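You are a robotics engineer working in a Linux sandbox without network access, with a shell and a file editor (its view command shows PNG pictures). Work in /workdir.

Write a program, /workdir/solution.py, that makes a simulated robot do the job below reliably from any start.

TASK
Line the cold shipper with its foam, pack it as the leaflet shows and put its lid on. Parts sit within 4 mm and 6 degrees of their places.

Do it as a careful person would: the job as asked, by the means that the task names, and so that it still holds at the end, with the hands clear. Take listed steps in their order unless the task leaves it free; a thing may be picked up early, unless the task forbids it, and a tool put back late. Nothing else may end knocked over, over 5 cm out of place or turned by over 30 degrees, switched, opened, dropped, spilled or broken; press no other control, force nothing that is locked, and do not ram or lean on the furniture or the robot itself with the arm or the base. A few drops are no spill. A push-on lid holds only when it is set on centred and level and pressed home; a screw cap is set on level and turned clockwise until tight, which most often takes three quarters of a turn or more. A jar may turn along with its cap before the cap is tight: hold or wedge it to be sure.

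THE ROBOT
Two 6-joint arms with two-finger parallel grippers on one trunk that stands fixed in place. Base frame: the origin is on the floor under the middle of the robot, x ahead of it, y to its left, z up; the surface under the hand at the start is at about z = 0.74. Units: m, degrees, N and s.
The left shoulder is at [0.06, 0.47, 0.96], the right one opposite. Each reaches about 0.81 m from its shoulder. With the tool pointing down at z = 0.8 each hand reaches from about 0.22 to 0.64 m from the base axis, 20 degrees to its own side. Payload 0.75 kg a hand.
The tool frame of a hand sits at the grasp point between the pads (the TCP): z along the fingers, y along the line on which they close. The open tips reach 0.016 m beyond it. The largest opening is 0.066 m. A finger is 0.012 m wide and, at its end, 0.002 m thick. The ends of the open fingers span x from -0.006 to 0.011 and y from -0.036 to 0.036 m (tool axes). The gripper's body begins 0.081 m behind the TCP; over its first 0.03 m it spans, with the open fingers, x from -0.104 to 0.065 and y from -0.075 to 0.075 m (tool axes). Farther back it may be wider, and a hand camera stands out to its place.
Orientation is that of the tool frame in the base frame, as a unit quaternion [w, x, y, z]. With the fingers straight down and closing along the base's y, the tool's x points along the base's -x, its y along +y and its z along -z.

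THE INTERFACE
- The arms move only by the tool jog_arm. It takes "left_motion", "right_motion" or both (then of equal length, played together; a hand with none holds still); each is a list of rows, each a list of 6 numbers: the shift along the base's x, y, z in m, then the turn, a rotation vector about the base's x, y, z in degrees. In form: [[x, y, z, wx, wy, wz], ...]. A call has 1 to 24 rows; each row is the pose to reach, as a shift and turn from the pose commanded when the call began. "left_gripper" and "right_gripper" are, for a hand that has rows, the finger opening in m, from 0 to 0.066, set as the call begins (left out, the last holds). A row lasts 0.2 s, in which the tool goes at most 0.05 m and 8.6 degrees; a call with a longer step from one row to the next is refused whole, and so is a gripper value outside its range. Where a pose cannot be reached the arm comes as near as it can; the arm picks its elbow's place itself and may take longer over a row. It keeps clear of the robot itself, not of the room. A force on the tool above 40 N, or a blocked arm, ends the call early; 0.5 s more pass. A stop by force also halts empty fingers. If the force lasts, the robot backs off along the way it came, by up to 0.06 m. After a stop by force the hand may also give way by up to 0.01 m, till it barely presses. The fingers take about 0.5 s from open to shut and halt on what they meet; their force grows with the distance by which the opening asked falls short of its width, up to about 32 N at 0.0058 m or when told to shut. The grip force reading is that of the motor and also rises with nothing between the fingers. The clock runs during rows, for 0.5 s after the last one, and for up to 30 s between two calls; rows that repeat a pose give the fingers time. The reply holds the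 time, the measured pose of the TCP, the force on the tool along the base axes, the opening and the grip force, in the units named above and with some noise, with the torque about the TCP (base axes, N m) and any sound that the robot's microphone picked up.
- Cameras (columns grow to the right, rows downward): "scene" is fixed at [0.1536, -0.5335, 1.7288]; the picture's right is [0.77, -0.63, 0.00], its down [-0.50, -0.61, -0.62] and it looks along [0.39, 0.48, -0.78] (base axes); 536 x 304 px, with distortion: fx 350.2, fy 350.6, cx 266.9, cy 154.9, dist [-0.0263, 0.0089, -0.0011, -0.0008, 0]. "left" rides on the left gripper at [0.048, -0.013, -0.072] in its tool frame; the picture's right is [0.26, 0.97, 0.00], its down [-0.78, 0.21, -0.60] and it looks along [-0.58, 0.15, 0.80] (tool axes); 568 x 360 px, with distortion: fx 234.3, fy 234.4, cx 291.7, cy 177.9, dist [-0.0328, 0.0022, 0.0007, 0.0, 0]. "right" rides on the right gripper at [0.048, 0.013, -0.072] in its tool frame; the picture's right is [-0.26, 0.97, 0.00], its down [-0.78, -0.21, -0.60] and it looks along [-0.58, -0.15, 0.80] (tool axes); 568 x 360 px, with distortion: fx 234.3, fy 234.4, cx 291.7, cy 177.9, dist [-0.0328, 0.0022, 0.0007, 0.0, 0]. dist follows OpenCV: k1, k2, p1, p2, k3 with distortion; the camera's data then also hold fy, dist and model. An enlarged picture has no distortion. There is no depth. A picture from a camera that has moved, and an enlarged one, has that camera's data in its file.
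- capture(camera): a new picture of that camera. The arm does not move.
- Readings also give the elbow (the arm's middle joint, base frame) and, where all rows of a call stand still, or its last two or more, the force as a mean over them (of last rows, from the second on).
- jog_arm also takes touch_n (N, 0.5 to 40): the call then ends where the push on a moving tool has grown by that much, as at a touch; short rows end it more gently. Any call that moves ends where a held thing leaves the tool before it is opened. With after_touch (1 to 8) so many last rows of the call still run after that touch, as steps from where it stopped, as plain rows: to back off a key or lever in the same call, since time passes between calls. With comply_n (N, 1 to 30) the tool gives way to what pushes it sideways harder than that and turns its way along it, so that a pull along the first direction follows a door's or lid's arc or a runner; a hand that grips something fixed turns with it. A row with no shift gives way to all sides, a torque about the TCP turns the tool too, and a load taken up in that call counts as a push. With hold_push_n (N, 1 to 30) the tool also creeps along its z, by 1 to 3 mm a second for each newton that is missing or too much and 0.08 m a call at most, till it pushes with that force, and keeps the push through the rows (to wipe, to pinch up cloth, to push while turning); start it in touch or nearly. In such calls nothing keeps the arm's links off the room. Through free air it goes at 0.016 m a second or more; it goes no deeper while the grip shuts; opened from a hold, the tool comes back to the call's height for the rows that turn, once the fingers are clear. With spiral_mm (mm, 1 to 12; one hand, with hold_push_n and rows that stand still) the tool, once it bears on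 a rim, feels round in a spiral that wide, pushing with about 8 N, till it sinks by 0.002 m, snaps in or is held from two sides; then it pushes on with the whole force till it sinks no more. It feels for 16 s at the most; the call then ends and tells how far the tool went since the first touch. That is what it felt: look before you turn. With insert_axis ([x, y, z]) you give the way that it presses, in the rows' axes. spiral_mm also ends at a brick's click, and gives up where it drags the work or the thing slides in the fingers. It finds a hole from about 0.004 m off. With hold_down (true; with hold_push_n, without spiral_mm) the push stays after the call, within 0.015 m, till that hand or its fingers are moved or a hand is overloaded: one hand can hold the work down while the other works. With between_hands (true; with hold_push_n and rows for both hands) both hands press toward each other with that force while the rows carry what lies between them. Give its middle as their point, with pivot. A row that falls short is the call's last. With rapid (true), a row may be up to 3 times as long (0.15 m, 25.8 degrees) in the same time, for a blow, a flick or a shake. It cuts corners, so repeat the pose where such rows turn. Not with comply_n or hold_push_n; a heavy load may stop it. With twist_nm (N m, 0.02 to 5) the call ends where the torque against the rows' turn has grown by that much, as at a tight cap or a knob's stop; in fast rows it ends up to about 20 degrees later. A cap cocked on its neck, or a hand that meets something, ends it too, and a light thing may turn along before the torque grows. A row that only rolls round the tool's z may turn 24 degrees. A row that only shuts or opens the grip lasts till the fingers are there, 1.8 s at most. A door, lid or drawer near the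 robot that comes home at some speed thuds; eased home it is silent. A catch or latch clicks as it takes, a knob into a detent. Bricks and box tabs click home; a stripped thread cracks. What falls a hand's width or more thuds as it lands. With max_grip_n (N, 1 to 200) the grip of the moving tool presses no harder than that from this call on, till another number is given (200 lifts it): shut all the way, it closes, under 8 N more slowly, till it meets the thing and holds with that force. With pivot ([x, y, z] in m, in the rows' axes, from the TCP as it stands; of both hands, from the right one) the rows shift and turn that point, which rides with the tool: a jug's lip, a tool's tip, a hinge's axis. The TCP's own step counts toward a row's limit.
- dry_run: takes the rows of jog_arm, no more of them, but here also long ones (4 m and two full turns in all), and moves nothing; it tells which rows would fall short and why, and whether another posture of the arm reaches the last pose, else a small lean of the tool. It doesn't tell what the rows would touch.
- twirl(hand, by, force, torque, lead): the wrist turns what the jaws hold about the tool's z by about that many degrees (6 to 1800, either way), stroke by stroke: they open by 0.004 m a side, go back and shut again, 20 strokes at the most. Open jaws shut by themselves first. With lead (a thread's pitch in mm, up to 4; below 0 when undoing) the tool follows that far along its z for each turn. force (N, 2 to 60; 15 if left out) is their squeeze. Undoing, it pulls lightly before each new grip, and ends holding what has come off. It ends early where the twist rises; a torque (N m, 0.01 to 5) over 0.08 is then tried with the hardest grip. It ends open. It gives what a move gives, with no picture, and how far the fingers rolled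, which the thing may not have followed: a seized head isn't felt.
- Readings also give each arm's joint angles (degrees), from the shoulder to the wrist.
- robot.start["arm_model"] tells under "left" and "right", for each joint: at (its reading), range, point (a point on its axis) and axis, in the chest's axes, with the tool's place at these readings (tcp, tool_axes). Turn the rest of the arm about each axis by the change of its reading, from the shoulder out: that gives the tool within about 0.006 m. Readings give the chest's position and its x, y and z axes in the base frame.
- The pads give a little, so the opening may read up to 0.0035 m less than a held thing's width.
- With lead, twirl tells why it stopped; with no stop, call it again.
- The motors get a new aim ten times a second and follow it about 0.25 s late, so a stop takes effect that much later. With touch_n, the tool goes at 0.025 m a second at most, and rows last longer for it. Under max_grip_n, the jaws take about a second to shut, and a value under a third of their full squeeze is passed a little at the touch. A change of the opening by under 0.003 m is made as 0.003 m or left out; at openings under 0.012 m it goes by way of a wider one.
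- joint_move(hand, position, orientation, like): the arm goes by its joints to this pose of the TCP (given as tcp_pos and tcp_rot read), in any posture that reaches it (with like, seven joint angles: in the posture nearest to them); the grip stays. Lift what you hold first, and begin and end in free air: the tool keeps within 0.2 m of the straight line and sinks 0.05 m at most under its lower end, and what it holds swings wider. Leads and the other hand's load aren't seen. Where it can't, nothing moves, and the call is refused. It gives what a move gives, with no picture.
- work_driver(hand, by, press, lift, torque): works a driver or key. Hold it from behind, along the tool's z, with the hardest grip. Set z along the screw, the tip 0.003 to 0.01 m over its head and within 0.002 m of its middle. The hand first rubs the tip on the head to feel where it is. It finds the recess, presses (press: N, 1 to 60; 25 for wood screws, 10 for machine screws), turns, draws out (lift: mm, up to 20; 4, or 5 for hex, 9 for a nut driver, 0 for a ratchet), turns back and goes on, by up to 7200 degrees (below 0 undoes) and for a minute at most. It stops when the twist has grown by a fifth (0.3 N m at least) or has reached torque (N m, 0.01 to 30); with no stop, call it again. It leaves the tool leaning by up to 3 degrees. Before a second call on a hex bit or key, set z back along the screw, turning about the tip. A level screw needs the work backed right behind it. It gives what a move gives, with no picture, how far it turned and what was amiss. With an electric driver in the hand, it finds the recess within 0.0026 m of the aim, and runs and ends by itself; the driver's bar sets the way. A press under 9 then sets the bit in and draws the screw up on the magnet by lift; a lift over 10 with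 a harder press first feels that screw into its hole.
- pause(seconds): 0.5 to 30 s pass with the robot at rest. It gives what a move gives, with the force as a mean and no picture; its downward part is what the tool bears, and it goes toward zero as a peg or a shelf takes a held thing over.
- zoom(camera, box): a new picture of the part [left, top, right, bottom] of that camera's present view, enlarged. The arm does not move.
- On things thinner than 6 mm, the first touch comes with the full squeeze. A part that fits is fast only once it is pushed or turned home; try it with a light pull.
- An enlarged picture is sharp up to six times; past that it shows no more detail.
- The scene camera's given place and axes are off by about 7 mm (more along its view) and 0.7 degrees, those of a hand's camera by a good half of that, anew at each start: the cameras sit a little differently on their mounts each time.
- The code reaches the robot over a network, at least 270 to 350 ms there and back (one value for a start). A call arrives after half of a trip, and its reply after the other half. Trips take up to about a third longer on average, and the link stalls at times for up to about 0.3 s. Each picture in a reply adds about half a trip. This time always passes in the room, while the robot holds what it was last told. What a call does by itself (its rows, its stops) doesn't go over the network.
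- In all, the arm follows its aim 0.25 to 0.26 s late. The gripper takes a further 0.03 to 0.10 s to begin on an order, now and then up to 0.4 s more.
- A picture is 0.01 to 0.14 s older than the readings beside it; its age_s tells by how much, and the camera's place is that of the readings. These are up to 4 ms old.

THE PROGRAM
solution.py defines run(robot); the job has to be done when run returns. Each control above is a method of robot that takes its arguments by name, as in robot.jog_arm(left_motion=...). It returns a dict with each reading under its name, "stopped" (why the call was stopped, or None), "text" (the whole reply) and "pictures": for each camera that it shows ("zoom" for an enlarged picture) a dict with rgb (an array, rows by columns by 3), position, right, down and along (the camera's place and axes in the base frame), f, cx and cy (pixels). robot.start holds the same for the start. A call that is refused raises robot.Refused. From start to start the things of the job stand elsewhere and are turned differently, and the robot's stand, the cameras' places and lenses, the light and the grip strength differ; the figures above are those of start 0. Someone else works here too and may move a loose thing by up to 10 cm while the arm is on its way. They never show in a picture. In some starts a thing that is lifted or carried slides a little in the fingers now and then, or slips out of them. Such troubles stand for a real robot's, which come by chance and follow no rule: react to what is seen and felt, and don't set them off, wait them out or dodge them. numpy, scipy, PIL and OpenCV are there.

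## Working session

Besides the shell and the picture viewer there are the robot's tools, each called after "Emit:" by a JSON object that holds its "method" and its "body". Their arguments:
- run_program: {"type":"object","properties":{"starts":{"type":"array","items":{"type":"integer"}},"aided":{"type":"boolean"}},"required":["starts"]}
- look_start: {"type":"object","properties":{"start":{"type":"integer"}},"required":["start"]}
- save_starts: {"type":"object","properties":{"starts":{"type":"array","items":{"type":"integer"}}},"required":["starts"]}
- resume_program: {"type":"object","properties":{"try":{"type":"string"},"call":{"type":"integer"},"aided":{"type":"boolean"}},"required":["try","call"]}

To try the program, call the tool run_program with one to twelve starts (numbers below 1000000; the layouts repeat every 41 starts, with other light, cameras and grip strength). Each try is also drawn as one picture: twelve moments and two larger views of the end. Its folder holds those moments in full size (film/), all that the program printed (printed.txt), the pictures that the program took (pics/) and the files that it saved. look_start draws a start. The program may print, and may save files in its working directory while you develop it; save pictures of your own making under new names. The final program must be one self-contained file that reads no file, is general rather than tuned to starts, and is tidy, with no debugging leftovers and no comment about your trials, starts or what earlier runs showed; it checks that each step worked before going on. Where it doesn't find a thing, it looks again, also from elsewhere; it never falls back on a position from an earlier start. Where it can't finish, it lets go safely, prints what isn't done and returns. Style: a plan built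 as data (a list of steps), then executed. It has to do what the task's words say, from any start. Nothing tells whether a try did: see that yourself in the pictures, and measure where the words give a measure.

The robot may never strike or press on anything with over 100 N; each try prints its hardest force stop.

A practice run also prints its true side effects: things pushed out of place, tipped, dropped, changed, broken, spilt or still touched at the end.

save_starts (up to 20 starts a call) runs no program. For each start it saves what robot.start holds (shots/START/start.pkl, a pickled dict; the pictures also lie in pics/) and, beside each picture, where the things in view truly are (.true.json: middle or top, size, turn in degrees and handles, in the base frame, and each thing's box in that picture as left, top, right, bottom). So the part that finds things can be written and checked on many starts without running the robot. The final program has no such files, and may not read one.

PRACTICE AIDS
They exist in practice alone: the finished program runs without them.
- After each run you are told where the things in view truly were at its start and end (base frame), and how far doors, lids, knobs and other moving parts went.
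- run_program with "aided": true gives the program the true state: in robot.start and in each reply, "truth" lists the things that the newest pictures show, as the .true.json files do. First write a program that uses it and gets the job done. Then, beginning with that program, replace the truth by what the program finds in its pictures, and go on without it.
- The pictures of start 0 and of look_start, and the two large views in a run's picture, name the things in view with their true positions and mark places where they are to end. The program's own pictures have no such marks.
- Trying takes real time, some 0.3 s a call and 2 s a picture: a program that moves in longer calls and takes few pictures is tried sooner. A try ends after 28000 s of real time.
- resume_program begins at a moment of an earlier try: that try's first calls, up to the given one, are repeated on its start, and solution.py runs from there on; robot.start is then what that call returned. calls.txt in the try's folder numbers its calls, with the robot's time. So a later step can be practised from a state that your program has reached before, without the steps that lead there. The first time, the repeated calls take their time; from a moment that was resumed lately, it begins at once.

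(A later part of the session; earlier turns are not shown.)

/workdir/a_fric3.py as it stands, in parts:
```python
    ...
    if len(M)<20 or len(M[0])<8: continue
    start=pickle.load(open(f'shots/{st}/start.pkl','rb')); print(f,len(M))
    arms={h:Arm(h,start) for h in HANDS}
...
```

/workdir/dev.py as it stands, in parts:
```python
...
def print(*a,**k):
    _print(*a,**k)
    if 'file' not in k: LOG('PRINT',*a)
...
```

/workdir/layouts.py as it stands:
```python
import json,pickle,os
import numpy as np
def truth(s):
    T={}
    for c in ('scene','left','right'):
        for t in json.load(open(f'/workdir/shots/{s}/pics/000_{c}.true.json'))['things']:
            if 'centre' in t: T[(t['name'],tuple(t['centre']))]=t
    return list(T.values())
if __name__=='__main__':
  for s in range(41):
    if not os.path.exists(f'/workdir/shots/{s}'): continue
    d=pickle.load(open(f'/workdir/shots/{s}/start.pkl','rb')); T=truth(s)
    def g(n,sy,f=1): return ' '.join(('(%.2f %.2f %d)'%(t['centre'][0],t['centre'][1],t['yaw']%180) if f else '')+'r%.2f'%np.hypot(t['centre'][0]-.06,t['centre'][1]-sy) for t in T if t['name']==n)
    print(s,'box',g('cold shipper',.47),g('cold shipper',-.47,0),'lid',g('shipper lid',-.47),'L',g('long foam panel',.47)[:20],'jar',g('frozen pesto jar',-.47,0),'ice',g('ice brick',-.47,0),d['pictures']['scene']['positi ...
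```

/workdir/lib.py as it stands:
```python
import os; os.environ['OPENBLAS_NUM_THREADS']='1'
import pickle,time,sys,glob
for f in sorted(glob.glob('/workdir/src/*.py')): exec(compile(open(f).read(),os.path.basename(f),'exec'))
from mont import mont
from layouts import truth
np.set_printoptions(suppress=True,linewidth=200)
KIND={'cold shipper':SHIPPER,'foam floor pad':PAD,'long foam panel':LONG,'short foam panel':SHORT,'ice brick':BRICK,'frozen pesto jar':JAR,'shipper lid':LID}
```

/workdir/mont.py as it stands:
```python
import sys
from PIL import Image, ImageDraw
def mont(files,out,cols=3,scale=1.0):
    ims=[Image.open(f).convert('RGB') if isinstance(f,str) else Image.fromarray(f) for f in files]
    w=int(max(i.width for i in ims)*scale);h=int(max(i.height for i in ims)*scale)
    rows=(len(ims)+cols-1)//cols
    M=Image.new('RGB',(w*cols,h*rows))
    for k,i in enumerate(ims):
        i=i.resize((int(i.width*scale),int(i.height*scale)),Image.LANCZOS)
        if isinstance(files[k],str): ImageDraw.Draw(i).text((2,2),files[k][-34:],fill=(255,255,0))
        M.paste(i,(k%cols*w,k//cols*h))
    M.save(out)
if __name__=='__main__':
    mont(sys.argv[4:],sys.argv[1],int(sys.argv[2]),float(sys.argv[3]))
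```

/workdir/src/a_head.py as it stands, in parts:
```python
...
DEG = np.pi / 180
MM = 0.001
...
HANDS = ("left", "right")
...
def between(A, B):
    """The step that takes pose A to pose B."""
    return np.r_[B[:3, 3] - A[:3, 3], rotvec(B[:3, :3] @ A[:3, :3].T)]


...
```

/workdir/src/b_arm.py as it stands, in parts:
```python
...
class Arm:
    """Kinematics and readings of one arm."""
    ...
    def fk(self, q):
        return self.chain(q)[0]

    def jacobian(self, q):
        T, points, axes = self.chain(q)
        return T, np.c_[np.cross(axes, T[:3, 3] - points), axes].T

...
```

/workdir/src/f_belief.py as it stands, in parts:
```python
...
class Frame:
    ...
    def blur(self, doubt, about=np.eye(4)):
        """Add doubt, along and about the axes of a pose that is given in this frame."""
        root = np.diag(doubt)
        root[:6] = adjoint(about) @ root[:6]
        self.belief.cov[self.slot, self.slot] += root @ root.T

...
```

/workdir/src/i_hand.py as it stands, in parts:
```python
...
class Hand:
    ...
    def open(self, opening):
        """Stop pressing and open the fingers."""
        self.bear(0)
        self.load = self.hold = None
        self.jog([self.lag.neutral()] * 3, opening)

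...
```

```bash
cd /workdir && for s in 6 3; do echo == $s; awk '/GRASP shipper lid/{n++; buf=""} {buf=buf"\n"$0} END{print buf}' runs/014_start$s/log.txt | cut -c1-170 | sed 's/  */ /g' | tail -n +10 | head -48; done
```

```text
== 6
[434 689] glide l (322 286 1000) by (3 184 104) miss (-0.6 -0.4 1.2 -0.2 -0.0 0.1) F (6 -5 1) w65.8
[435 691] glide r (631 -298 929) by (0 0 109) miss (0.0 -1.0 -1.9 -0.1 0.2 -0.5) F (1 0 -6) w15.1
[436 697] glide r (318 68 928) by (-314 365 -3) miss (0.9 -0.1 -0.1 -0.0 -0.2 0.1) F (-6 -12 -3) w15.1
[438 697] fit cold shipper ['r182', 'l183'] q0.62 w0.47 s16 z1.1 d(0.5 -0.2 -0.1 -0.0 -0.0 0.2) err(6.4 5.3 -0.9) yaw 0.6 tilt 0.0/0
[438 697] fit cold shipper ['r182', 'l183'] q0.62 w0.47 s16 z1.2 d(1.1 -0.3 -0.1 0.0 -0.0 0.3) err(6.2 4.8 -0.9) yaw 0.7 tilt 0.0/0
[439 697] search cold shipper 184 False
[441 697] fit cold shipper ['l186'] q0.75 w0.69 s23 z1.9 d(-2.3 4.0 -0.0 -0.0 0.0 0.3) err(6.5 3.9 -0.0) yaw 0.7 tilt 0.0/0
[441 697] search cold shipper 185 True like 0.77 (0.317 0.066) -91 err(6.5 3.9 -0.0) yaw 0.7 tilt 0.0/0
[441 697] fit cold shipper ['r182', 'l183'] q0.67 w0.59 s20 z0.8 d(0.6 -0.0 -0.0 0.0 0.0 0.1) err(6.4 3.3 -0.0) yaw 0.7 tilt 0.0/0
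[441 697] fit shipper lid ['r182', 'l183'] q0.95 w0.93 s85 z3.1 d(0.3 0.1 0.7 0.1 -0.3 0.4) err(6.5 4.1 1.9) yaw 0.5 tilt 0.5/1
[441 697] REL est(-4.1 -1.6 165.0) yaw -0.3 tilt 0.5 true(-3.0 -1.1 163.0) yaw 0 tilt 1
[442 703] glide r (318 65 912) by (1 -4 -19) miss (-1.0 0.8 0.4 0.0 0.1 0.3) F (0 2 2) w15.1
[443 704] glide r (318 65 912) by (-1 1 0) miss (-0.1 0.3 -0.2 -0.0 -0.1 -0.0) F (-6 -11 -1) w15.1
[445 704] fit cold shipper ['r187', 'l188'] q0.65 w0.56 s22 z0.6 d(0.4 0.0 -0.0 -0.0 0.0 -0.1) err(7.1 2.6 -0.1) yaw 0.7 tilt 0.0/0
[445 704] fit cold shipper ['r187', 'l188'] q0.65 w0.56 s22 z0.6 d(0.4 0.0 -0.0 -0.0 0.0 -0.1) err(7.1 2.6 -0.1) yaw 0.7 tilt 0.0/0
[446 704] search cold shipper 189 False
[448 704] fit cold shipper ['l191'] q0.71 w0.63 s25 z0.7 d(-3.8 4.0 -0.0 -0.0 0.0 -0.2) err(7.0 2.6 -0.0) yaw 0.6 tilt 0.0/0
[448 704] search cold shipper 190 True like 0.77 (0.318 0.065) -91 err(7.0 2.6 -0.0) yaw 0.6 tilt 0.0/0
[448 704] fit cold shipper ['r187', 'l188'] q0.67 w0.59 s22 z0.5 d(0.2 0.1 -0.0 -0.0 0.0 0.0) err(7.0 2.4 -0.0) yaw 0.7 tilt 0.0/0
[448 704] fit shipper lid ['r187', 'l188'] q0.89 w0.72 s80 z0.9 d(0.0 0.0 -0.0 -0.0 -0.0 0.0) err(6.2 4.5 2.9) yaw 0.9 tilt 0.1/0
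[448 704] REL est(-0.1 0.1 146.9) yaw 0.2 tilt 0.1 true(2.0 1.1 144.0) yaw 0 tilt 0
[449 709] glide r (318 65 910) by (-0 -0 -3) miss (0.0 0.5 -0.0 0.0 0.1 -0.3) F (1 2 3) w15.1
[450 712] glide r (318 65 890) by (0 0 -20) miss (-0.9 0.4 -0.5 0.0 0.3 -0.1) F (0 2 2) w15.1
[451 714] glide r (318 65 830) by (-1 0 -61) miss (-6.3 -9.8 -43.9 -4.1 1.6 0.2) F (-6 -11 27) w15.1
[453 718] glide r (327 74 924) by (0 0 49) miss (-0.2 0.3 0.4 0.2 0.1 -0.0) F (-0 0 -4) w23.8
[455 718] fit cold shipper ['r192', 'l193'] q0.86 w0.90 s73 z8.2 d(-2.8 -0.5 0.0 0.0 -0.0 -1.4) err(4.6 1.3 0.0) yaw -0.8 tilt 0.0/0
[455 718] PLACED shipper lid est(-5.7 5.0 113.5) yaw 1.3 tilt 0.4 true(-3.1 3.9 112.0) yaw 0 tilt 0
[455 718] PRINT put the lid on (np.float64(0.008316074493965498), np.float64(0.02279741083884124))
[455 718] PRINT calls 455 pics 194 clock 718 real 563 cpu 51
== 3
[463 726] fit shipper lid ['l183'] q0.99 w0.98 s47 z1.6 d(-0.2 0.0 -0.0 -0.0 0.0 0.2) err(-6.0 2.2 0.0) yaw 0.1 tilt 0.0/0
[465 730] glide l (337 -121 819) by (0 0 25) miss (-2.2 2.2 -3.5 0.3 0.4 -0.1) F (7 -11 -6) w14.8
[466 733] glide r (304 -166 1000) by (-54 189 -0) miss (1.4 0.7 1.3 0.5 -0.5 -0.1) F (-4 -6 -3) w65.9
[467 735] glide l (340 -124 932) by (0 0 107) miss (1.2 -0.9 0.7 -0.2 0.1 0.0) F (1 0 -5) w14.8
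[468 740] glide l (404 138 930) by (65 261 -1) miss (0.9 0.6 0.9 0.4 -0.4 0.1) F (6 -7 -2) w14.8
[470 740] fit cold shipper ['l184', 'r185'] q0.79 w0.50 s25 z0.8 d(-0.1 0.0 0.0 -0.0 0.0 -0.0) err(-7.6 2.3 0.4) yaw 0.5 tilt 0.1/0
[470 740] fit cold shipper ['l184', 'r185'] q0.80 w0.51 s26 z1.0 d(0.3 1.4 -0.0 -0.0 0.0 -0.1) err(-6.8 3.5 0.4) yaw 0.4 tilt 0.1/0
[471 740] search cold shipper 186 False
[472 740] search cold shipper 187 False
[474 740] fit cold shipper ['r189'] q0.76 w0.51 s23 z0.8 d(2.2 4.9 0.0 -0.0 0.0 0.1) err(-7.3 2.8 0.0) yaw 0.6 tilt 0.0/0
[474 740] fit cold shipper ['r189'] q0.70 w0.34 s22 z3.6 BAD d(-22.9 31.1 0.0 -0.0 0.0 30.0) err(-2.8 9.4 0.0) yaw 0.6 tilt 0.0/0
[474 740] search cold shipper 188 True like 0.56 (0.407 0.138) -18 err(-7.3 2.8 0.0) yaw 0.6 tilt 0.0/0
[474 740] fit cold shipper ['l184', 'r185'] q0.79 w0.50 s25 z0.5 d(0.1 0.0 0.0 -0.0 0.0 0.1) err(-7.2 2.8 0.0) yaw 0.7 tilt 0.0/0
[474 740] fit shipper lid ['l184', 'r185'] q0.95 w0.87 s78 z1.7 d(0.3 0.3 1.4 0.2 -0.2 0.0) err(-9.3 2.4 0.1) yaw 0.6 tilt 0.1/0
[474 740] REL est(0.3 -1.4 164.1) yaw -0.2 tilt 0.1 true(1.3 -0.6 164.0) yaw 0 tilt 0
[475 747] glide l (403 139 912) by (0 1 -18) miss (0.1 1.4 -2.2 0.4 -0.1 0.0) F (1 -0 4) w14.8
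[476 748] glide l (403 139 912) by (0 1 -2) miss (0.5 -1.1 1.3 -0.0 -0.2 -0.3) F (-0 1 2) w14.8
[477 749] glide l (403 139 912) by (0 -1 1) miss (-0.1 -1.5 1.1 -0.3 -0.0 -0.1) F (-2 3 -1) w14.8
[478 750] glide l (403 139 912) by (-0 -2 1) miss (-0.5 -0.6 0.5 -0.1 0.0 -0.0) F (-2 3 -4) w14.8
[480 750] fit cold shipper ['l190', 'r191'] q0.94 w0.92 s34 z0.8 d(0.1 0.0 0.0 -0.0 0.0 0.1) err(-8.0 2.8 0.0) yaw 0.9 tilt 0.0/0
[480 750] fit shipper lid ['l190', 'r191'] q0.95 w0.91 s78 z1.1 d(-0.1 -0.0 -0.0 -0.1 0.1 0.0) err(-8.4 2.7 0.6) yaw -0.1 tilt 0.1/0
[480 750] REL est(0.2 1.3 145.6) yaw 0.0 tilt 0.2 true(0.6 1.3 145.0) yaw 1 tilt 0
[481 753] glide l (403 138 910) by (-1 -1 -2) miss (-0.8 0.1 -1.0 0.4 0.0 -0.3) F (-0 0 2) w14.8
[482 754] glide l (403 138 910) by (-1 0 -1) miss (1.0 -0.3 0.6 -0.2 -0.0 -0.0) F (-1 1 0) w14.8
[483 756] glide l (403 138 890) by (1 -0 -19) miss (-0.3 0.4 -0.6 0.0 0.0 -0.2) F (1 -1 3) w14.8
[484 759] TEXT jog_arm ['stops so far: 1, the hardest at 40 N', 'stopped in row 9 (left hand): the force on the tool passed its limit at 40 N (the readings are from after
[485 760] TEXT joint_move ['stops so far: 1, the hardest at 40 N']
[485 760] PRINT the left hand was stopped: stopped in row 9 (left hand): the force on the tool passed its limit at 40 N (the readings are from after the stop); the comman
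[486 763] TEXT jog_arm ['stops so far: 1, the hardest at 40 N']
[486 763] glide l (415 124 937) by (0 0 63) miss (1.3 2.7 0.7 0.3 -0.5 0.2) F (-0 0 -6) w14.8
[487 764] TEXT jog_arm ['stops so far: 1, the hardest at 40 N']
[488 766] TEXT jog_arm ['stops so far: 1, the hardest at 40 N']
[488 766] glide r (302 -166 998) by (0 0 0) miss (1.0 1.5 3.6 0.4 -0.1 -0.1) F (3 2 4) w65.9
[489 767] TEXT jog_arm ['stops so far: 1, the hardest at 40 N']
[489 767] glide l (414 122 941) by (0 0 5) miss (-0.3 -0.3 0.3 -0.1 0.0 -0.2) F (1 -0 -7) w14.8
[490 768] TEXT jog_arm ['stops so far: 1, the hardest at 40 N']
[490 768] glide l (403 138 929) by (-11 16 -12) miss (-0.5 0.6 -1.8 0.1 0.3 -0.2) F (4 -6 -2) w14.8
[492 768] fit cold shipper ['l192', 'r193'] q0.63 w0.13 s20 z3.1 BAD d(0.6 -4.3 -0.0 -0.0 -0.0 -0.1) err(-18.8 6.2 0.0) yaw 0.7 tilt 0.0/0
[492 768] fit cold shipper ['l192', 'r193'] q0.78 w0.48 s25 z1.7 d(12.0 -3.9 -0.0 -0.0 0.0 -0.0) err(-7.8 3.1 -0.0) yaw 0.8 tilt 0.0/0
[493 768] search cold shipper 194 False
[494 768] search cold shipper 195 False
[496 768] fit cold shipper ['r197'] q0.77 w0.50 s24 z1.3 d(-2.2 10.7 -0.0 -0.0 0.0 0.0) err(-7.8 3.1 -0.0) yaw 0.9 tilt 0.0/0
[496 768] fit cold shipper ['r197'] q0.76 w0.44 s24 z3.5 d(-18.6 36.2 -0.0 -0.0 0.0 30.0) err(-8.0 3.0 -0.0) yaw 0.8 tilt 0.0/0
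[496 768] fit cold shipper ['r197'] q0.61 w0.12 s19 z3.5 BAD d(-10.7 52.5 -0.0 -0.0 -0.0 -30.1) err(-43.8 14.2 -0.0) yaw 0.8 tilt 0.0/0
[496 768] search cold shipper 196 True like 0.54 (0.416 0.130) -18 err(-7.8 3.1 -0.0) yaw 0.9 tilt 0.0/0
[496 768] fit cold shipper ['l192', 'r193'] q0.78 w0.50 s25 z0.9 d(0.1 0.3 -0.0 -0.0 0.0 -0.0) err(-7.6 3.4 -0.0) yaw 0.9 tilt 0.0/0
[496 768] fit shipper lid ['l192', 'r193'] q0.75 w0.88 s79 z10.8 d(-4.1 1.9 2.2 2.3 4.4 -0.1) err(-9.0 2.3 0.4) yaw -0.1 tilt 5.0/5
[496 768] fit shipper lid ['l192', 'r193'] q0.93 w0.89 s79 z2.1 d(-4.4 1.9 2.4 2.5 4.6 -0.1) err(-9.1 2.3 0.4) yaw -0.1 tilt 5.0/5
```

View /workdir/runs/014_start6/film.png

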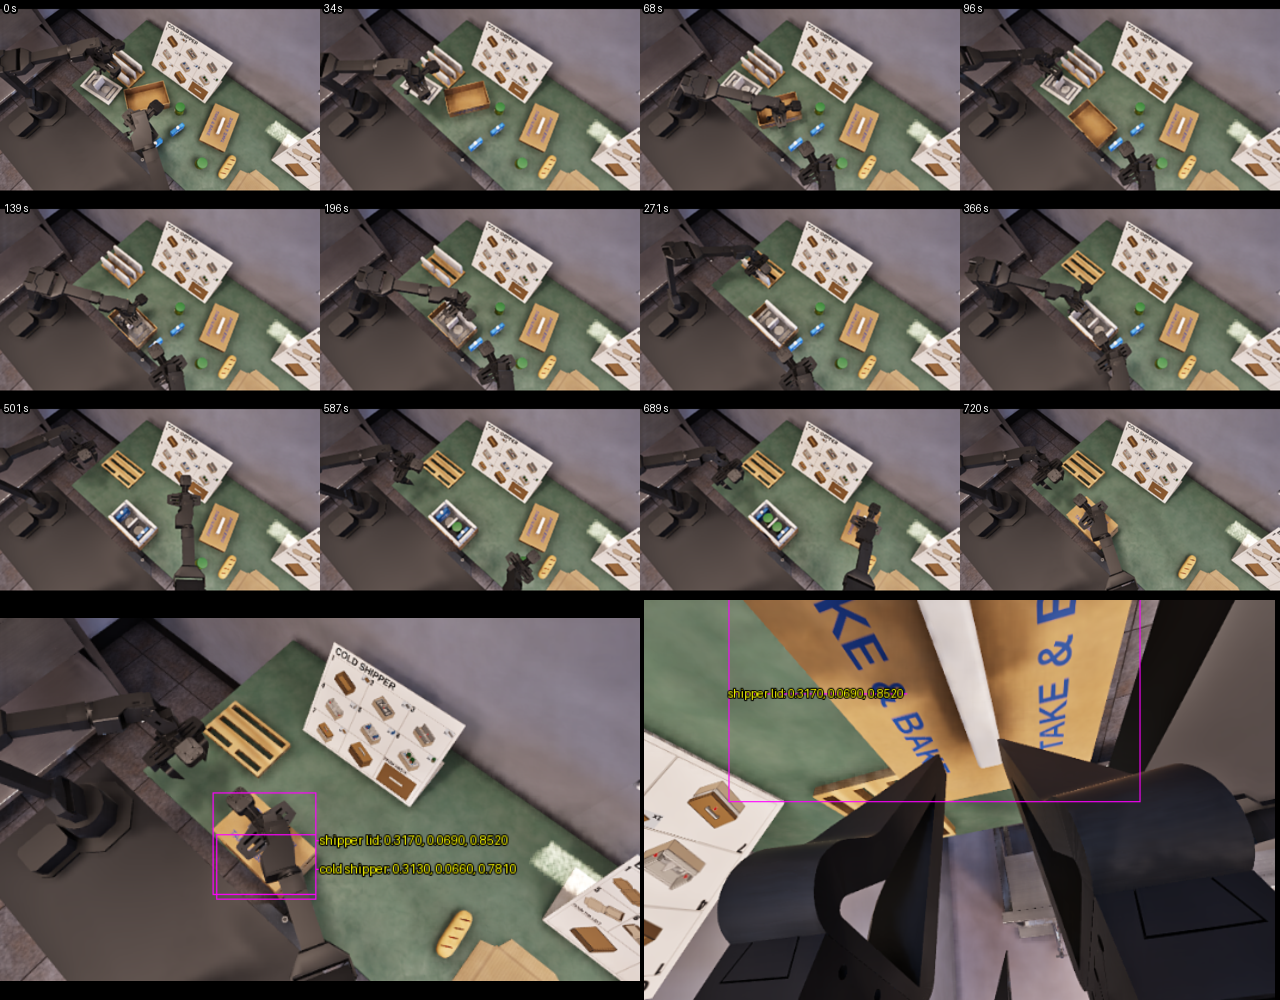

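```bash
cd /workdir && tail -n 12 runs/014_start9/log.txt | cut -c1-170 | sed 's/  */ /g'; echo; grep -B9 "caught on" runs/014_start9/log.txt | grep -v "fit cold"| cut -c1-170 | sed 's/  */ /g'; echo; grep -h -B1 -A1 "cannot see" runs/014_start{2,6,9}/log.txt | grep -v -e PRINT -e '^--' | cut -c1-170 | sed 's/  */ /g'
```

```text
[472 667] glide r (343 9 891) by (0 0 -20) miss (0.1 -0.6 -0.0 -0.1 -0.0 -0.2) F (1 2 2) w15.0
[473 670] glide r (343 9 831) by (0 -1 -60) miss (-5.4 -9.2 -40.0 -3.3 2.4 -0.3) F (-2 -4 30) w15.0
[475 674] glide r (347 20 920) by (0 0 47) miss (0.8 -0.6 0.8 0.2 -0.0 -0.1) F (0 0 -5) w24.7
[478 674] fit cold shipper ['r212', 's213', 'l214'] q0.29 w0.34 s40 z7.7 BAD d(1.6 2.3 -0.0 0.0 0.0 -0.1) err(-3.9 1.3 -0.1) yaw 0.3 tilt 0.1/0
[478 674] fit cold shipper ['r212', 's213', 'l214'] q0.23 w0.27 s32 z7.0 BAD d(-1.0 -19.8 0.0 -0.0 0.0 -0.2) err(-5.6 -20.8 -0.0) yaw 0.1 tilt 0.0/0
[480 674] fit cold shipper ['s216'] q0.19 w0.14 s7 z2.1 BAD d(7.4 -45.5 -0.0 0.0 -0.0 -13.1) err(-138.2 -52.1 -0.0) yaw -87.8 tilt 0.0/0
[481 674] fit cold shipper ['s217'] q0.63 w0.64 s18 z3.3 d(15.1 -28.9 0.0 -0.0 -0.0 13.5) err(-36.2 -52.5 0.0) yaw 88.8 tilt 0.0/0
[481 674] search cold shipper 215 True like 0.50 (0.312 -0.042) 91 err(-36.2 -52.5 0.0) yaw 88.8 tilt 0.0/0
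[481 674] fit cold shipper ['r212', 's213', 'l214'] q0.24 w0.20 s25 z4.2 BAD d(2.8 -3.8 -0.0 0.0 -0.0 1.3) err(-32.4 -49.6 -0.0) yaw -89.9 tilt 0.0/0
[481 674] PLACED shipper lid est(4.1 12.8 104.4) yaw 1.4 tilt 2.7 true(1.1 2.0 156.0) yaw 0 tilt 12
[481 674] PRINT put the lid on (np.float64(0.014539761395128675), np.float64(0.0519876485446959))
[481 674] PRINT calls 481 pics 218 clock 674 real 584 cpu 59

[253 380] glide r (421 9 865) by (3 -0 -10) miss (0.5 1.4 2.1 0.1 -0.2 0.3) F (-3 -5 1) w15.9
[254 381] glide r (421 9 865) by (0 1 2) miss (-0.3 -0.0 0.9 -0.1 0.0 -0.0) F (-3 -4 -4) w15.9
[257 381] fit ice brick ['r111', 's112', 'l113'] q0.92 w0.88 s51 z1.7 d(-0.1 -0.1 0.1 0.1 0.1 -0.0) err(-3.4 0.1 -0.0) yaw 0.0 tilt 0.2/0
[257 381] REL est(80.4 0.5 75.9) yaw 0.1 tilt 0.2 true(81.1 1.2 76.0) yaw 0 tilt 0
[258 384] glide r (421 9 863) by (-0 -0 -1) miss (-1.1 -0.6 -0.6 -0.5 0.1 0.1) F (0 1 2) w15.9
[259 385] glide r (421 9 863) by (-1 -1 -1) miss (-0.2 1.2 1.8 0.3 -0.3 0.3) F (-6 -9 -0) w15.9
[260 386] glide r (421 9 863) by (-0 1 2) miss (-0.3 -0.5 0.3 0.1 -0.1 -0.0) F (4 6 -6) w15.9
[261 388] glide r (421 9 849) by (-0 -1 -14) miss (-0.6 -2.8 -8.4 -0.7 0.4 -0.1) F (2 0 5) w15.9
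[261 388] PRINT the ice brick caught on an edge
--
[279 409] REL est(77.3 1.5 87.8) yaw -0.3 tilt 0.9 true(78.1 2.3 88.0) yaw -1 tilt 0
[280 412] glide r (421 9 865) by (2 -1 -11) miss (-0.2 -1.3 -1.6 -0.3 -0.2 0.1) F (1 1 2) w15.9
[281 413] glide r (421 9 865) by (-0 -1 -2) miss (-1.4 0.1 -0.2 0.1 0.2 0.2) F (7 8 -2) w15.9
[282 414] glide r (421 9 865) by (-1 0 -0) miss (-0.8 -0.1 1.5 0.0 0.1 -0.1) F (9 13 -3) w15.9
[285 414] fit ice brick ['r123', 's124', 'l125'] q0.93 w0.89 s51 z1.8 d(0.1 -0.2 0.1 0.1 -0.0 0.0) err(-3.8 -0.2 -0.7) yaw 0.2 tilt 0.2/1
[285 414] REL est(81.1 0.0 75.3) yaw 0.1 tilt 0.2 true(82.1 1.1 76.0) yaw 0 tilt 1
[286 418] glide r (421 9 863) by (-1 -0 -1) miss (-0.5 0.1 0.4 -0.1 0.2 0.3) F (7 10 -4) w15.9
[287 419] glide r (421 9 849) by (-1 0 -14) miss (-1.9 -1.7 -7.8 -0.6 0.8 0.1) F (1 1 7) w15.9
[287 419] PRINT the ice brick caught on an edge

[129 206] fit long foam panel ['l62', 's63', 'r64'] q0.61 w0.34 s27 z2.0 BAD d(1.4 -0.0 0.7 0.1 -0.5 -0.2) sq-0.41 err(-0.1 2.2 -0.3) yaw -0.1 tilt 0.5/1
[129 206] REL est(-0.0 -55.7 136.1) yaw -0.0 tilt 0.3 true(2.0 -57.0 137.0) yaw 0 tilt 1
[137 214] fit long foam panel ['l65', 's66', 'r67'] q0.47 w0.44 s19 z5.2 BAD d(9.1 8.8 0.2 5.3 1.5 0.6) sq-0.42 err(4.0 -7.3 -1.9) yaw 0.8 tilt 5.6/1
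[137 214] REL est(-0.7 -55.2 89.4) yaw -0.2 tilt 0.1 true(1.0 -55.0 91.0) yaw 0 tilt 1
[168 260] fit short foam panel ['l80', 'r81'] q0.39 w0.24 s17 z1.5 BAD d(1.3 -0.8 -0.1 -0.6 -0.3 -0.5) sq-0.44 err(-0.8 0.2 -0.3) yaw -0.8 tilt 0.9/1
[168 260] REL est(98.5 0.7 182.8) yaw 0.1 tilt 0.8 true(99.1 0.5 183.0) yaw 0 tilt 1
[175 267] fit short foam panel ['l85', 'r86'] q0.43 w0.23 s20 z3.9 BAD d(0.6 -7.7 0.3 -5.0 -0.6 -0.5) sq-0.45 err(-1.8 -2.4 -0.1) yaw -0.7 tilt 5.2/1
[175 267] REL est(102.6 1.3 164.5) yaw 0.1 tilt 0.1 true(103.1 1.4 165.0) yaw 0 tilt 1
[185 281] fit short foam panel ['l90', 'r91'] q0.40 w0.22 s10 z2.2 BAD d(2.9 0.4 6.6 0.5 -3.2 -0.7) sq-0.61 err(-2.6 1.3 6.3) yaw -1.1 tilt 3.1/0
[185 281] REL est(101.4 -1.7 88.4) yaw 0.1 tilt 0.1 true(101.0 -0.5 89.0) yaw 0 tilt 0
[192 286] fit short foam panel ['l94', 's95', 'r96'] q0.53 w0.34 s13 z1.7 BAD d(-2.7 1.1 1.8 0.4 1.1 -0.1) sq-0.58 err(-3.0 1.9 1.6) yaw -0.3 tilt 1.6/0
[192 286] REL est(103.9 0.8 79.8) yaw 0.3 tilt 0.5 true(104.0 -0.6 80.0) yaw 0 tilt 0
[219 334] fit short foam panel ['l107', 's108', 'r109'] q0.49 w0.38 s44 z2.0 BAD d(0.5 -1.5 0.8 -1.2 -0.0 -0.1) sq-0.44 err(-0.9 1.8 -0.5) yaw -0.6 tilt 1.2/1
[219 334] REL est(-103.2 -0.5 182.5) yaw -0.0 tilt 0.3 true(-102.0 1.6 184.0) yaw 0 tilt 1
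[223 339] fit short foam panel ['l110', 's111', 'r112'] q0.47 w0.35 s43 z1.7 BAD d(0.7 -1.6 0.8 -1.2 -0.1 -0.1) sq-0.44 err(-1.0 2.1 -0.6) yaw -0.7 tilt 1.5/1
[223 339] REL est(-101.4 0.6 166.5) yaw -0.1 tilt 0.4 true(-100.0 2.5 168.0) yaw 0 tilt 1
[187 300] fit short foam panel ['l83', 'r84'] q0.64 w0.30 s19 z0.8 BAD d(0.3 1.5 -0.2 0.9 -0.1 -0.0) sq-0.45 err(5.1 3.4 -0.1) yaw -0.2 tilt 0.8/0
[187 300] REL est(102.2 0.4 90.1) yaw 0.3 tilt 0.2 true(102.0 0.6 90.0) yaw 1 tilt 0
[193 305] fit short foam panel ['l85', 'r86'] q0.51 w0.30 s11 z0.6 BAD d(0.2 -0.1 0.0 -0.1 -0.1 0.1) sq-0.45 err(5.7 2.3 -0.0) yaw 0.5 tilt 0.3/0
[193 305] REL est(105.8 1.6 81.0) yaw 0.1 tilt 0.4 true(105.0 0.7 81.0) yaw 0 tilt 0
[213 319] fit short foam panel ['l93', 's94', 'r95'] q0.55 w0.56 s10 z4.1 BAD d(5.7 7.3 -1.7 4.2 -3.1 -0.7) sq-0.43 err(0.9 -1.4 -2.1) yaw -0.9 tilt 5.1/2
[213 319] REL est(-105.1 -0.9 79.6) yaw -0.2 tilt 0.0 true(-105.1 -1.3 80.0) yaw 0 tilt 2
```

```bash
cd /workdir && d=runs/014_start2/v; e=runs/014_start9/v; python3 mont.py m.png 3 1.0 $d/080.jpg $d/081.jpg $d/065.jpg $d/107.jpg $d/108.jpg $d/109.jpg $e/212.jpg $e/214.jpg $e/123.jpg
```

```text
(no output)
```

View /workdir/m.png

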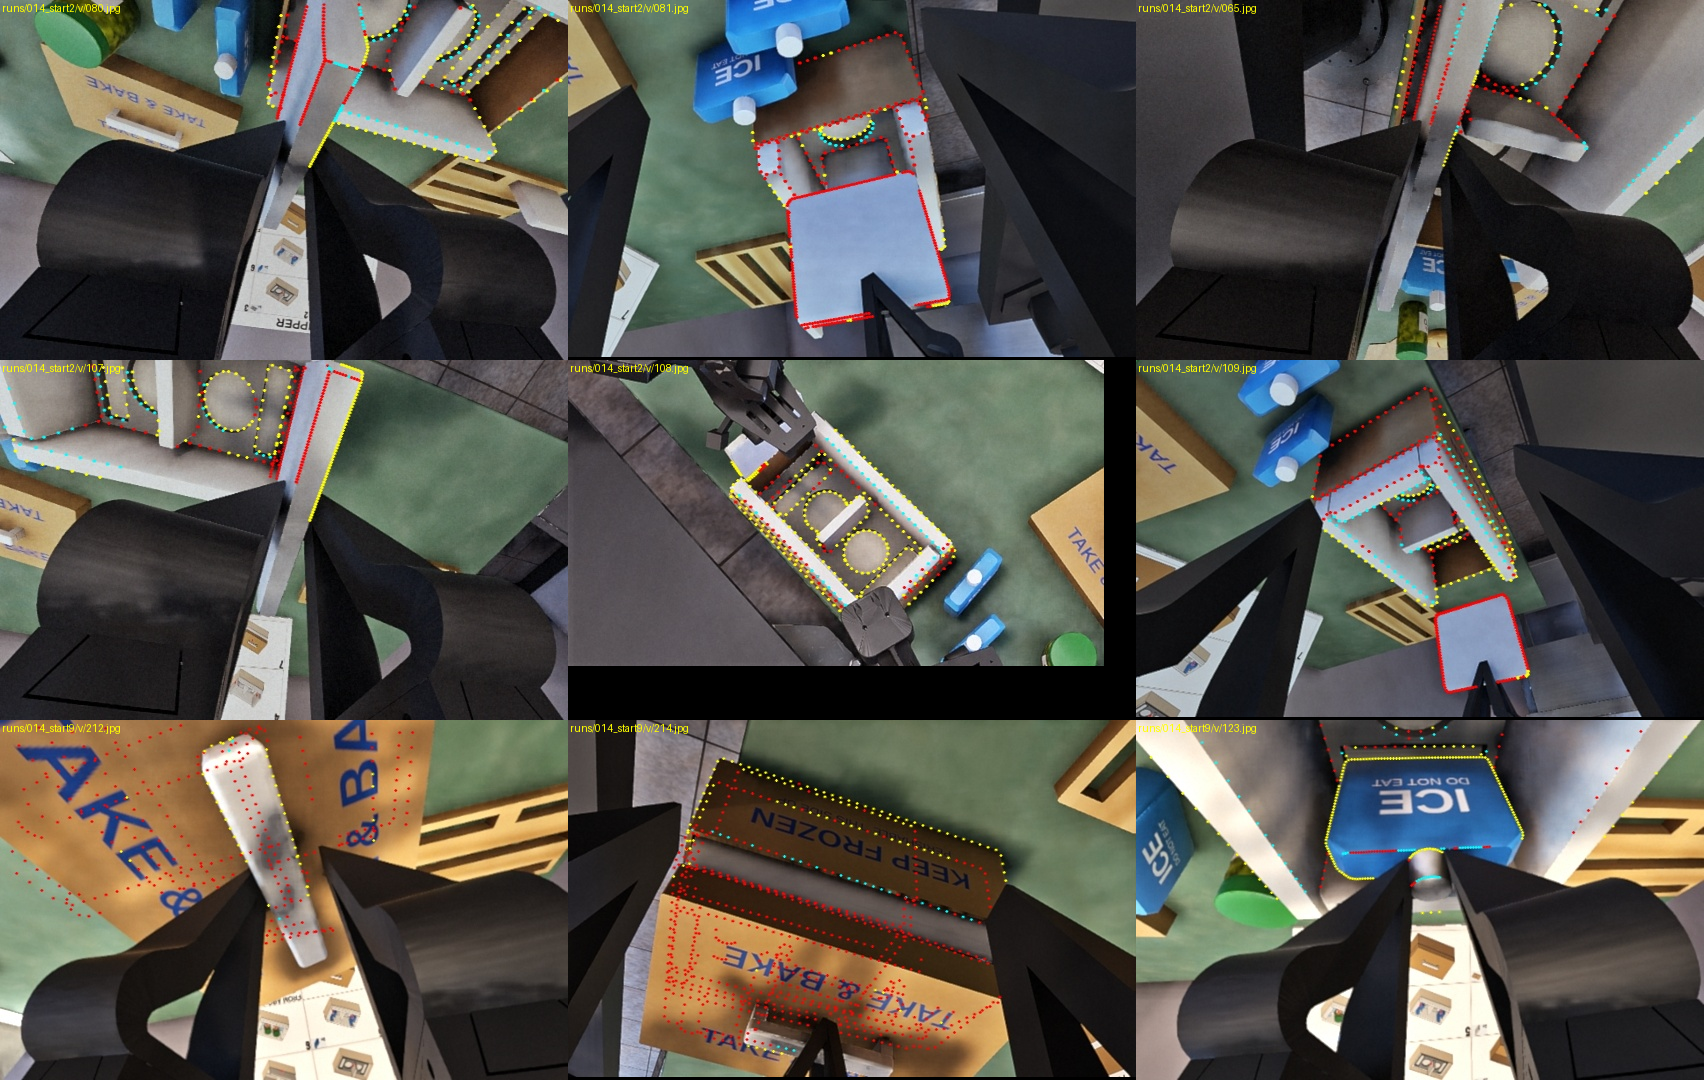

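```bash
cd /workdir && for s in 3 9 2 6; do grep PLACED runs/014_start$s/log.txt | sed -E 's/.*PLACED (\w+).* est(\([^)]*\)).*true(\([^)]*\)) yaw (.*) tilt (.*)/\1\2\3/' | tr '\n' ' '; echo; done; cat > a_k.py <<'E'
from lib import *
for f in sorted(glob.glob('runs/014*/moves.pkl')):
    M=pickle.load(open(f,'rb')); st=int(f.split('start')[1].split('/')[0])
    start=pickle.load(open(f'shots/{st}/start.pkl','rb'))
    arms={h:Arm(h,start) for h in HANDS}; E=[]
    for h,q0,qt,C,q,free,load,W in M:
        a=arms[h]; T,J=a.jacobian(q); m=between(T,a.fk(qt))
        if free: E.append(np.r_[m/np.repeat([MM,DEG],3),np.linalg.norm(qt-q0)/DEG])
        if m[2]<-0.02: print(st,h,load,'dq',((qt-q)/DEG).round(1),'tau',(J.T@W).round(1),'lever',J[2].round(2),'W',W)
    E=np.array(E); print(st,'miss sd small',E[E[:,6]<2,:6].std(0).round(2),'big',E[E[:,6]>2,:6].std(0).round(2))
E
python3 a_k.py
python3 - <<'E'
import cv2,numpy as np
for f,pts in (('081',[(280,220),(270,90),(310,60)]),('109',[(330,270),(250,70),(280,50),(230,125)]),('080',[(305,50),(290,110)])):
    im=cv2.blur(cv2.imread(f'/workdir/runs/014_start2/v/{f}.jpg'),(5,5))[...,::-1].astype(float)
    for x,y in pts:
        r,g,b=np.log(im[y,x]+10); print(f,x,y,np.round([r-g,b-g,max(r,g,b)],2))
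E
```

```text
foam(0.6 0.5 48.0)(1.0 0.3 48.0) long(0.1 60.2 64.1)(0.3 60.7 64.0) long(1.1 -60.3 64.5)(0.2 -58.8 64.0) short(107.2 -0.2 63.3)(104.7 -1.7 64.0) short(-104.5 0.1 63.8)(-105.6 1.4 64.0) ice(80.3 0.6 59.7)(80.3 0.2 60.0) ice(-78.7 0.4 59.8)(-78.4 0.5 60.0) pesto(36.0 0.2 55.0)(36.1 -0.3 57.0) pesto(-34.3 -0.1 55.3)(-33.5 -1.0 57.0) shipper(15.9 -4.7 112.3)(2.6 -4.4 112.0) 
foam(-0.0 -0.8 48.0)(-0.1 -1.0 48.0) long(-0.0 59.2 63.4)(0.1 59.0 64.0) long(-0.0 -61.6 64.6)(-0.1 -61.0 64.0) short(105.6 -1.6 63.4)(105.0 -1.7 64.0) short(-106.2 -1.9 63.8)(-106.1 -1.3 64.0) ice(80.1 -1.1 60.2)(80.0 -0.8 60.0) ice(-78.7 0.7 60.0)(-78.0 1.7 60.0) pesto(36.5 -0.7 55.7)(36.0 -0.3 57.0) pesto(-35.6 -0.2 55.7)(-35.0 0.2 57.0) shipper(4.1 12.8 104.4)(1.1 2.0 156.0) 
foam(0.5 0.4 48.1)(0.0 -0.0 48.0) long(0.4 60.2 63.2)(1.0 60.0 64.0) long(-0.5 -58.1 63.1)(-0.0 -58.0 64.0) short(106.0 0.0 63.2)(107.0 -0.7 64.0) short(-105.0 1.3 62.9)(-104.0 2.6 64.0) ice(79.5 1.1 59.8)(79.1 0.2 60.0) ice(-81.1 -0.5 59.9)(-81.1 -1.2 60.0) pesto(35.9 0.8 55.4)(34.0 0.8 57.0) pesto(-35.2 0.5 55.5)(-36.0 0.3 57.0) 
foam(-0.2 0.6 47.9)(0.0 -0.0 48.0) long(0.5 60.4 63.1)(1.9 60.2 64.0) long(0.3 -59.8 63.3)(1.1 -60.0 64.0) short(106.2 -0.8 63.5)(106.1 -0.3 64.0) short(-105.6 0.6 63.1)(-104.1 1.4 64.0) ice(79.2 -0.5 60.3)(79.1 -0.2 60.0) ice(-80.7 -0.8 60.3)(-81.0 -1.8 60.0) pesto(35.2 0.7 56.4)(34.0 0.2 57.0) pesto(-35.6 1.1 56.3)(-36.1 1.7 57.0) shipper(-5.7 5.0 113.5)(-3.1 3.9 112.0) 
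2 miss sd small [0.58 0.53 0.95 0.18 0.13 0.13] big [0.73 0.75 1.17 0.22 0.21 0.18]
3 left shipper lid dq [ 0.1  4.1  1.1  0.9 -0.3  0.1] tau [  0.  -14.5  -4.7  -0.7   1.2  -0.2] lever [-0.   -0.52 -0.35 -0.03 -0.01 -0.  ] W [-12.9, 12.1, 31.9, 0.6, -0.18, 0.3]
3 miss sd small [0.91 0.88 1.53 0.23 0.19 0.13] big [0.82 1.   1.51 0.23 0.19 0.19]
6 right shipper lid dq [ 0.3  3.4  1.3 -0.7 -0.4  0.2] tau [  0.2 -14.6  -5.8   0.7   0.8   0.1] lever [ 0.   -0.6  -0.35  0.02 -0.07  0.  ] W [-5.5, -10.6, 27.1, -0.2, 0.36, -0.04]
6 miss sd small [0.58 0.71 1.12 0.19 0.16 0.16] big [0.78 0.75 1.45 0.21 0.19 0.19]
9 right shipper lid dq [-0.1  3.5  1.1  0.6 -0.6  0.1] tau [  0.  -16.3  -8.2  -0.8   0.2   0. ] lever [ 0.   -0.57 -0.33 -0.03 -0.04 -0.  ] W [-2.5, -3.9, 30.3, -0.45, 0.17, -0.09]
9 miss sd small [0.79 0.7  1.27 0.18 0.14 0.14] big [0.77 0.86 1.22 0.19 0.21 0.19]
081 280 220 [-0.16  0.21  5.36]
081 270 90 [ 0.21 -0.16  4.6 ]
081 310 60 [ 0.1  -0.09  4.54]
109 330 270 [-0.12  0.18  5.31]
109 250 70 [ 0.09 -0.07  4.62]
109 280 50 [ 0.13 -0.08  4.53]
109 230 125 [-0.15  0.19  5.33]
080 305 50 [-0.09  0.12  5.31]
080 290 110 [-0.1   0.14  5.25]
```

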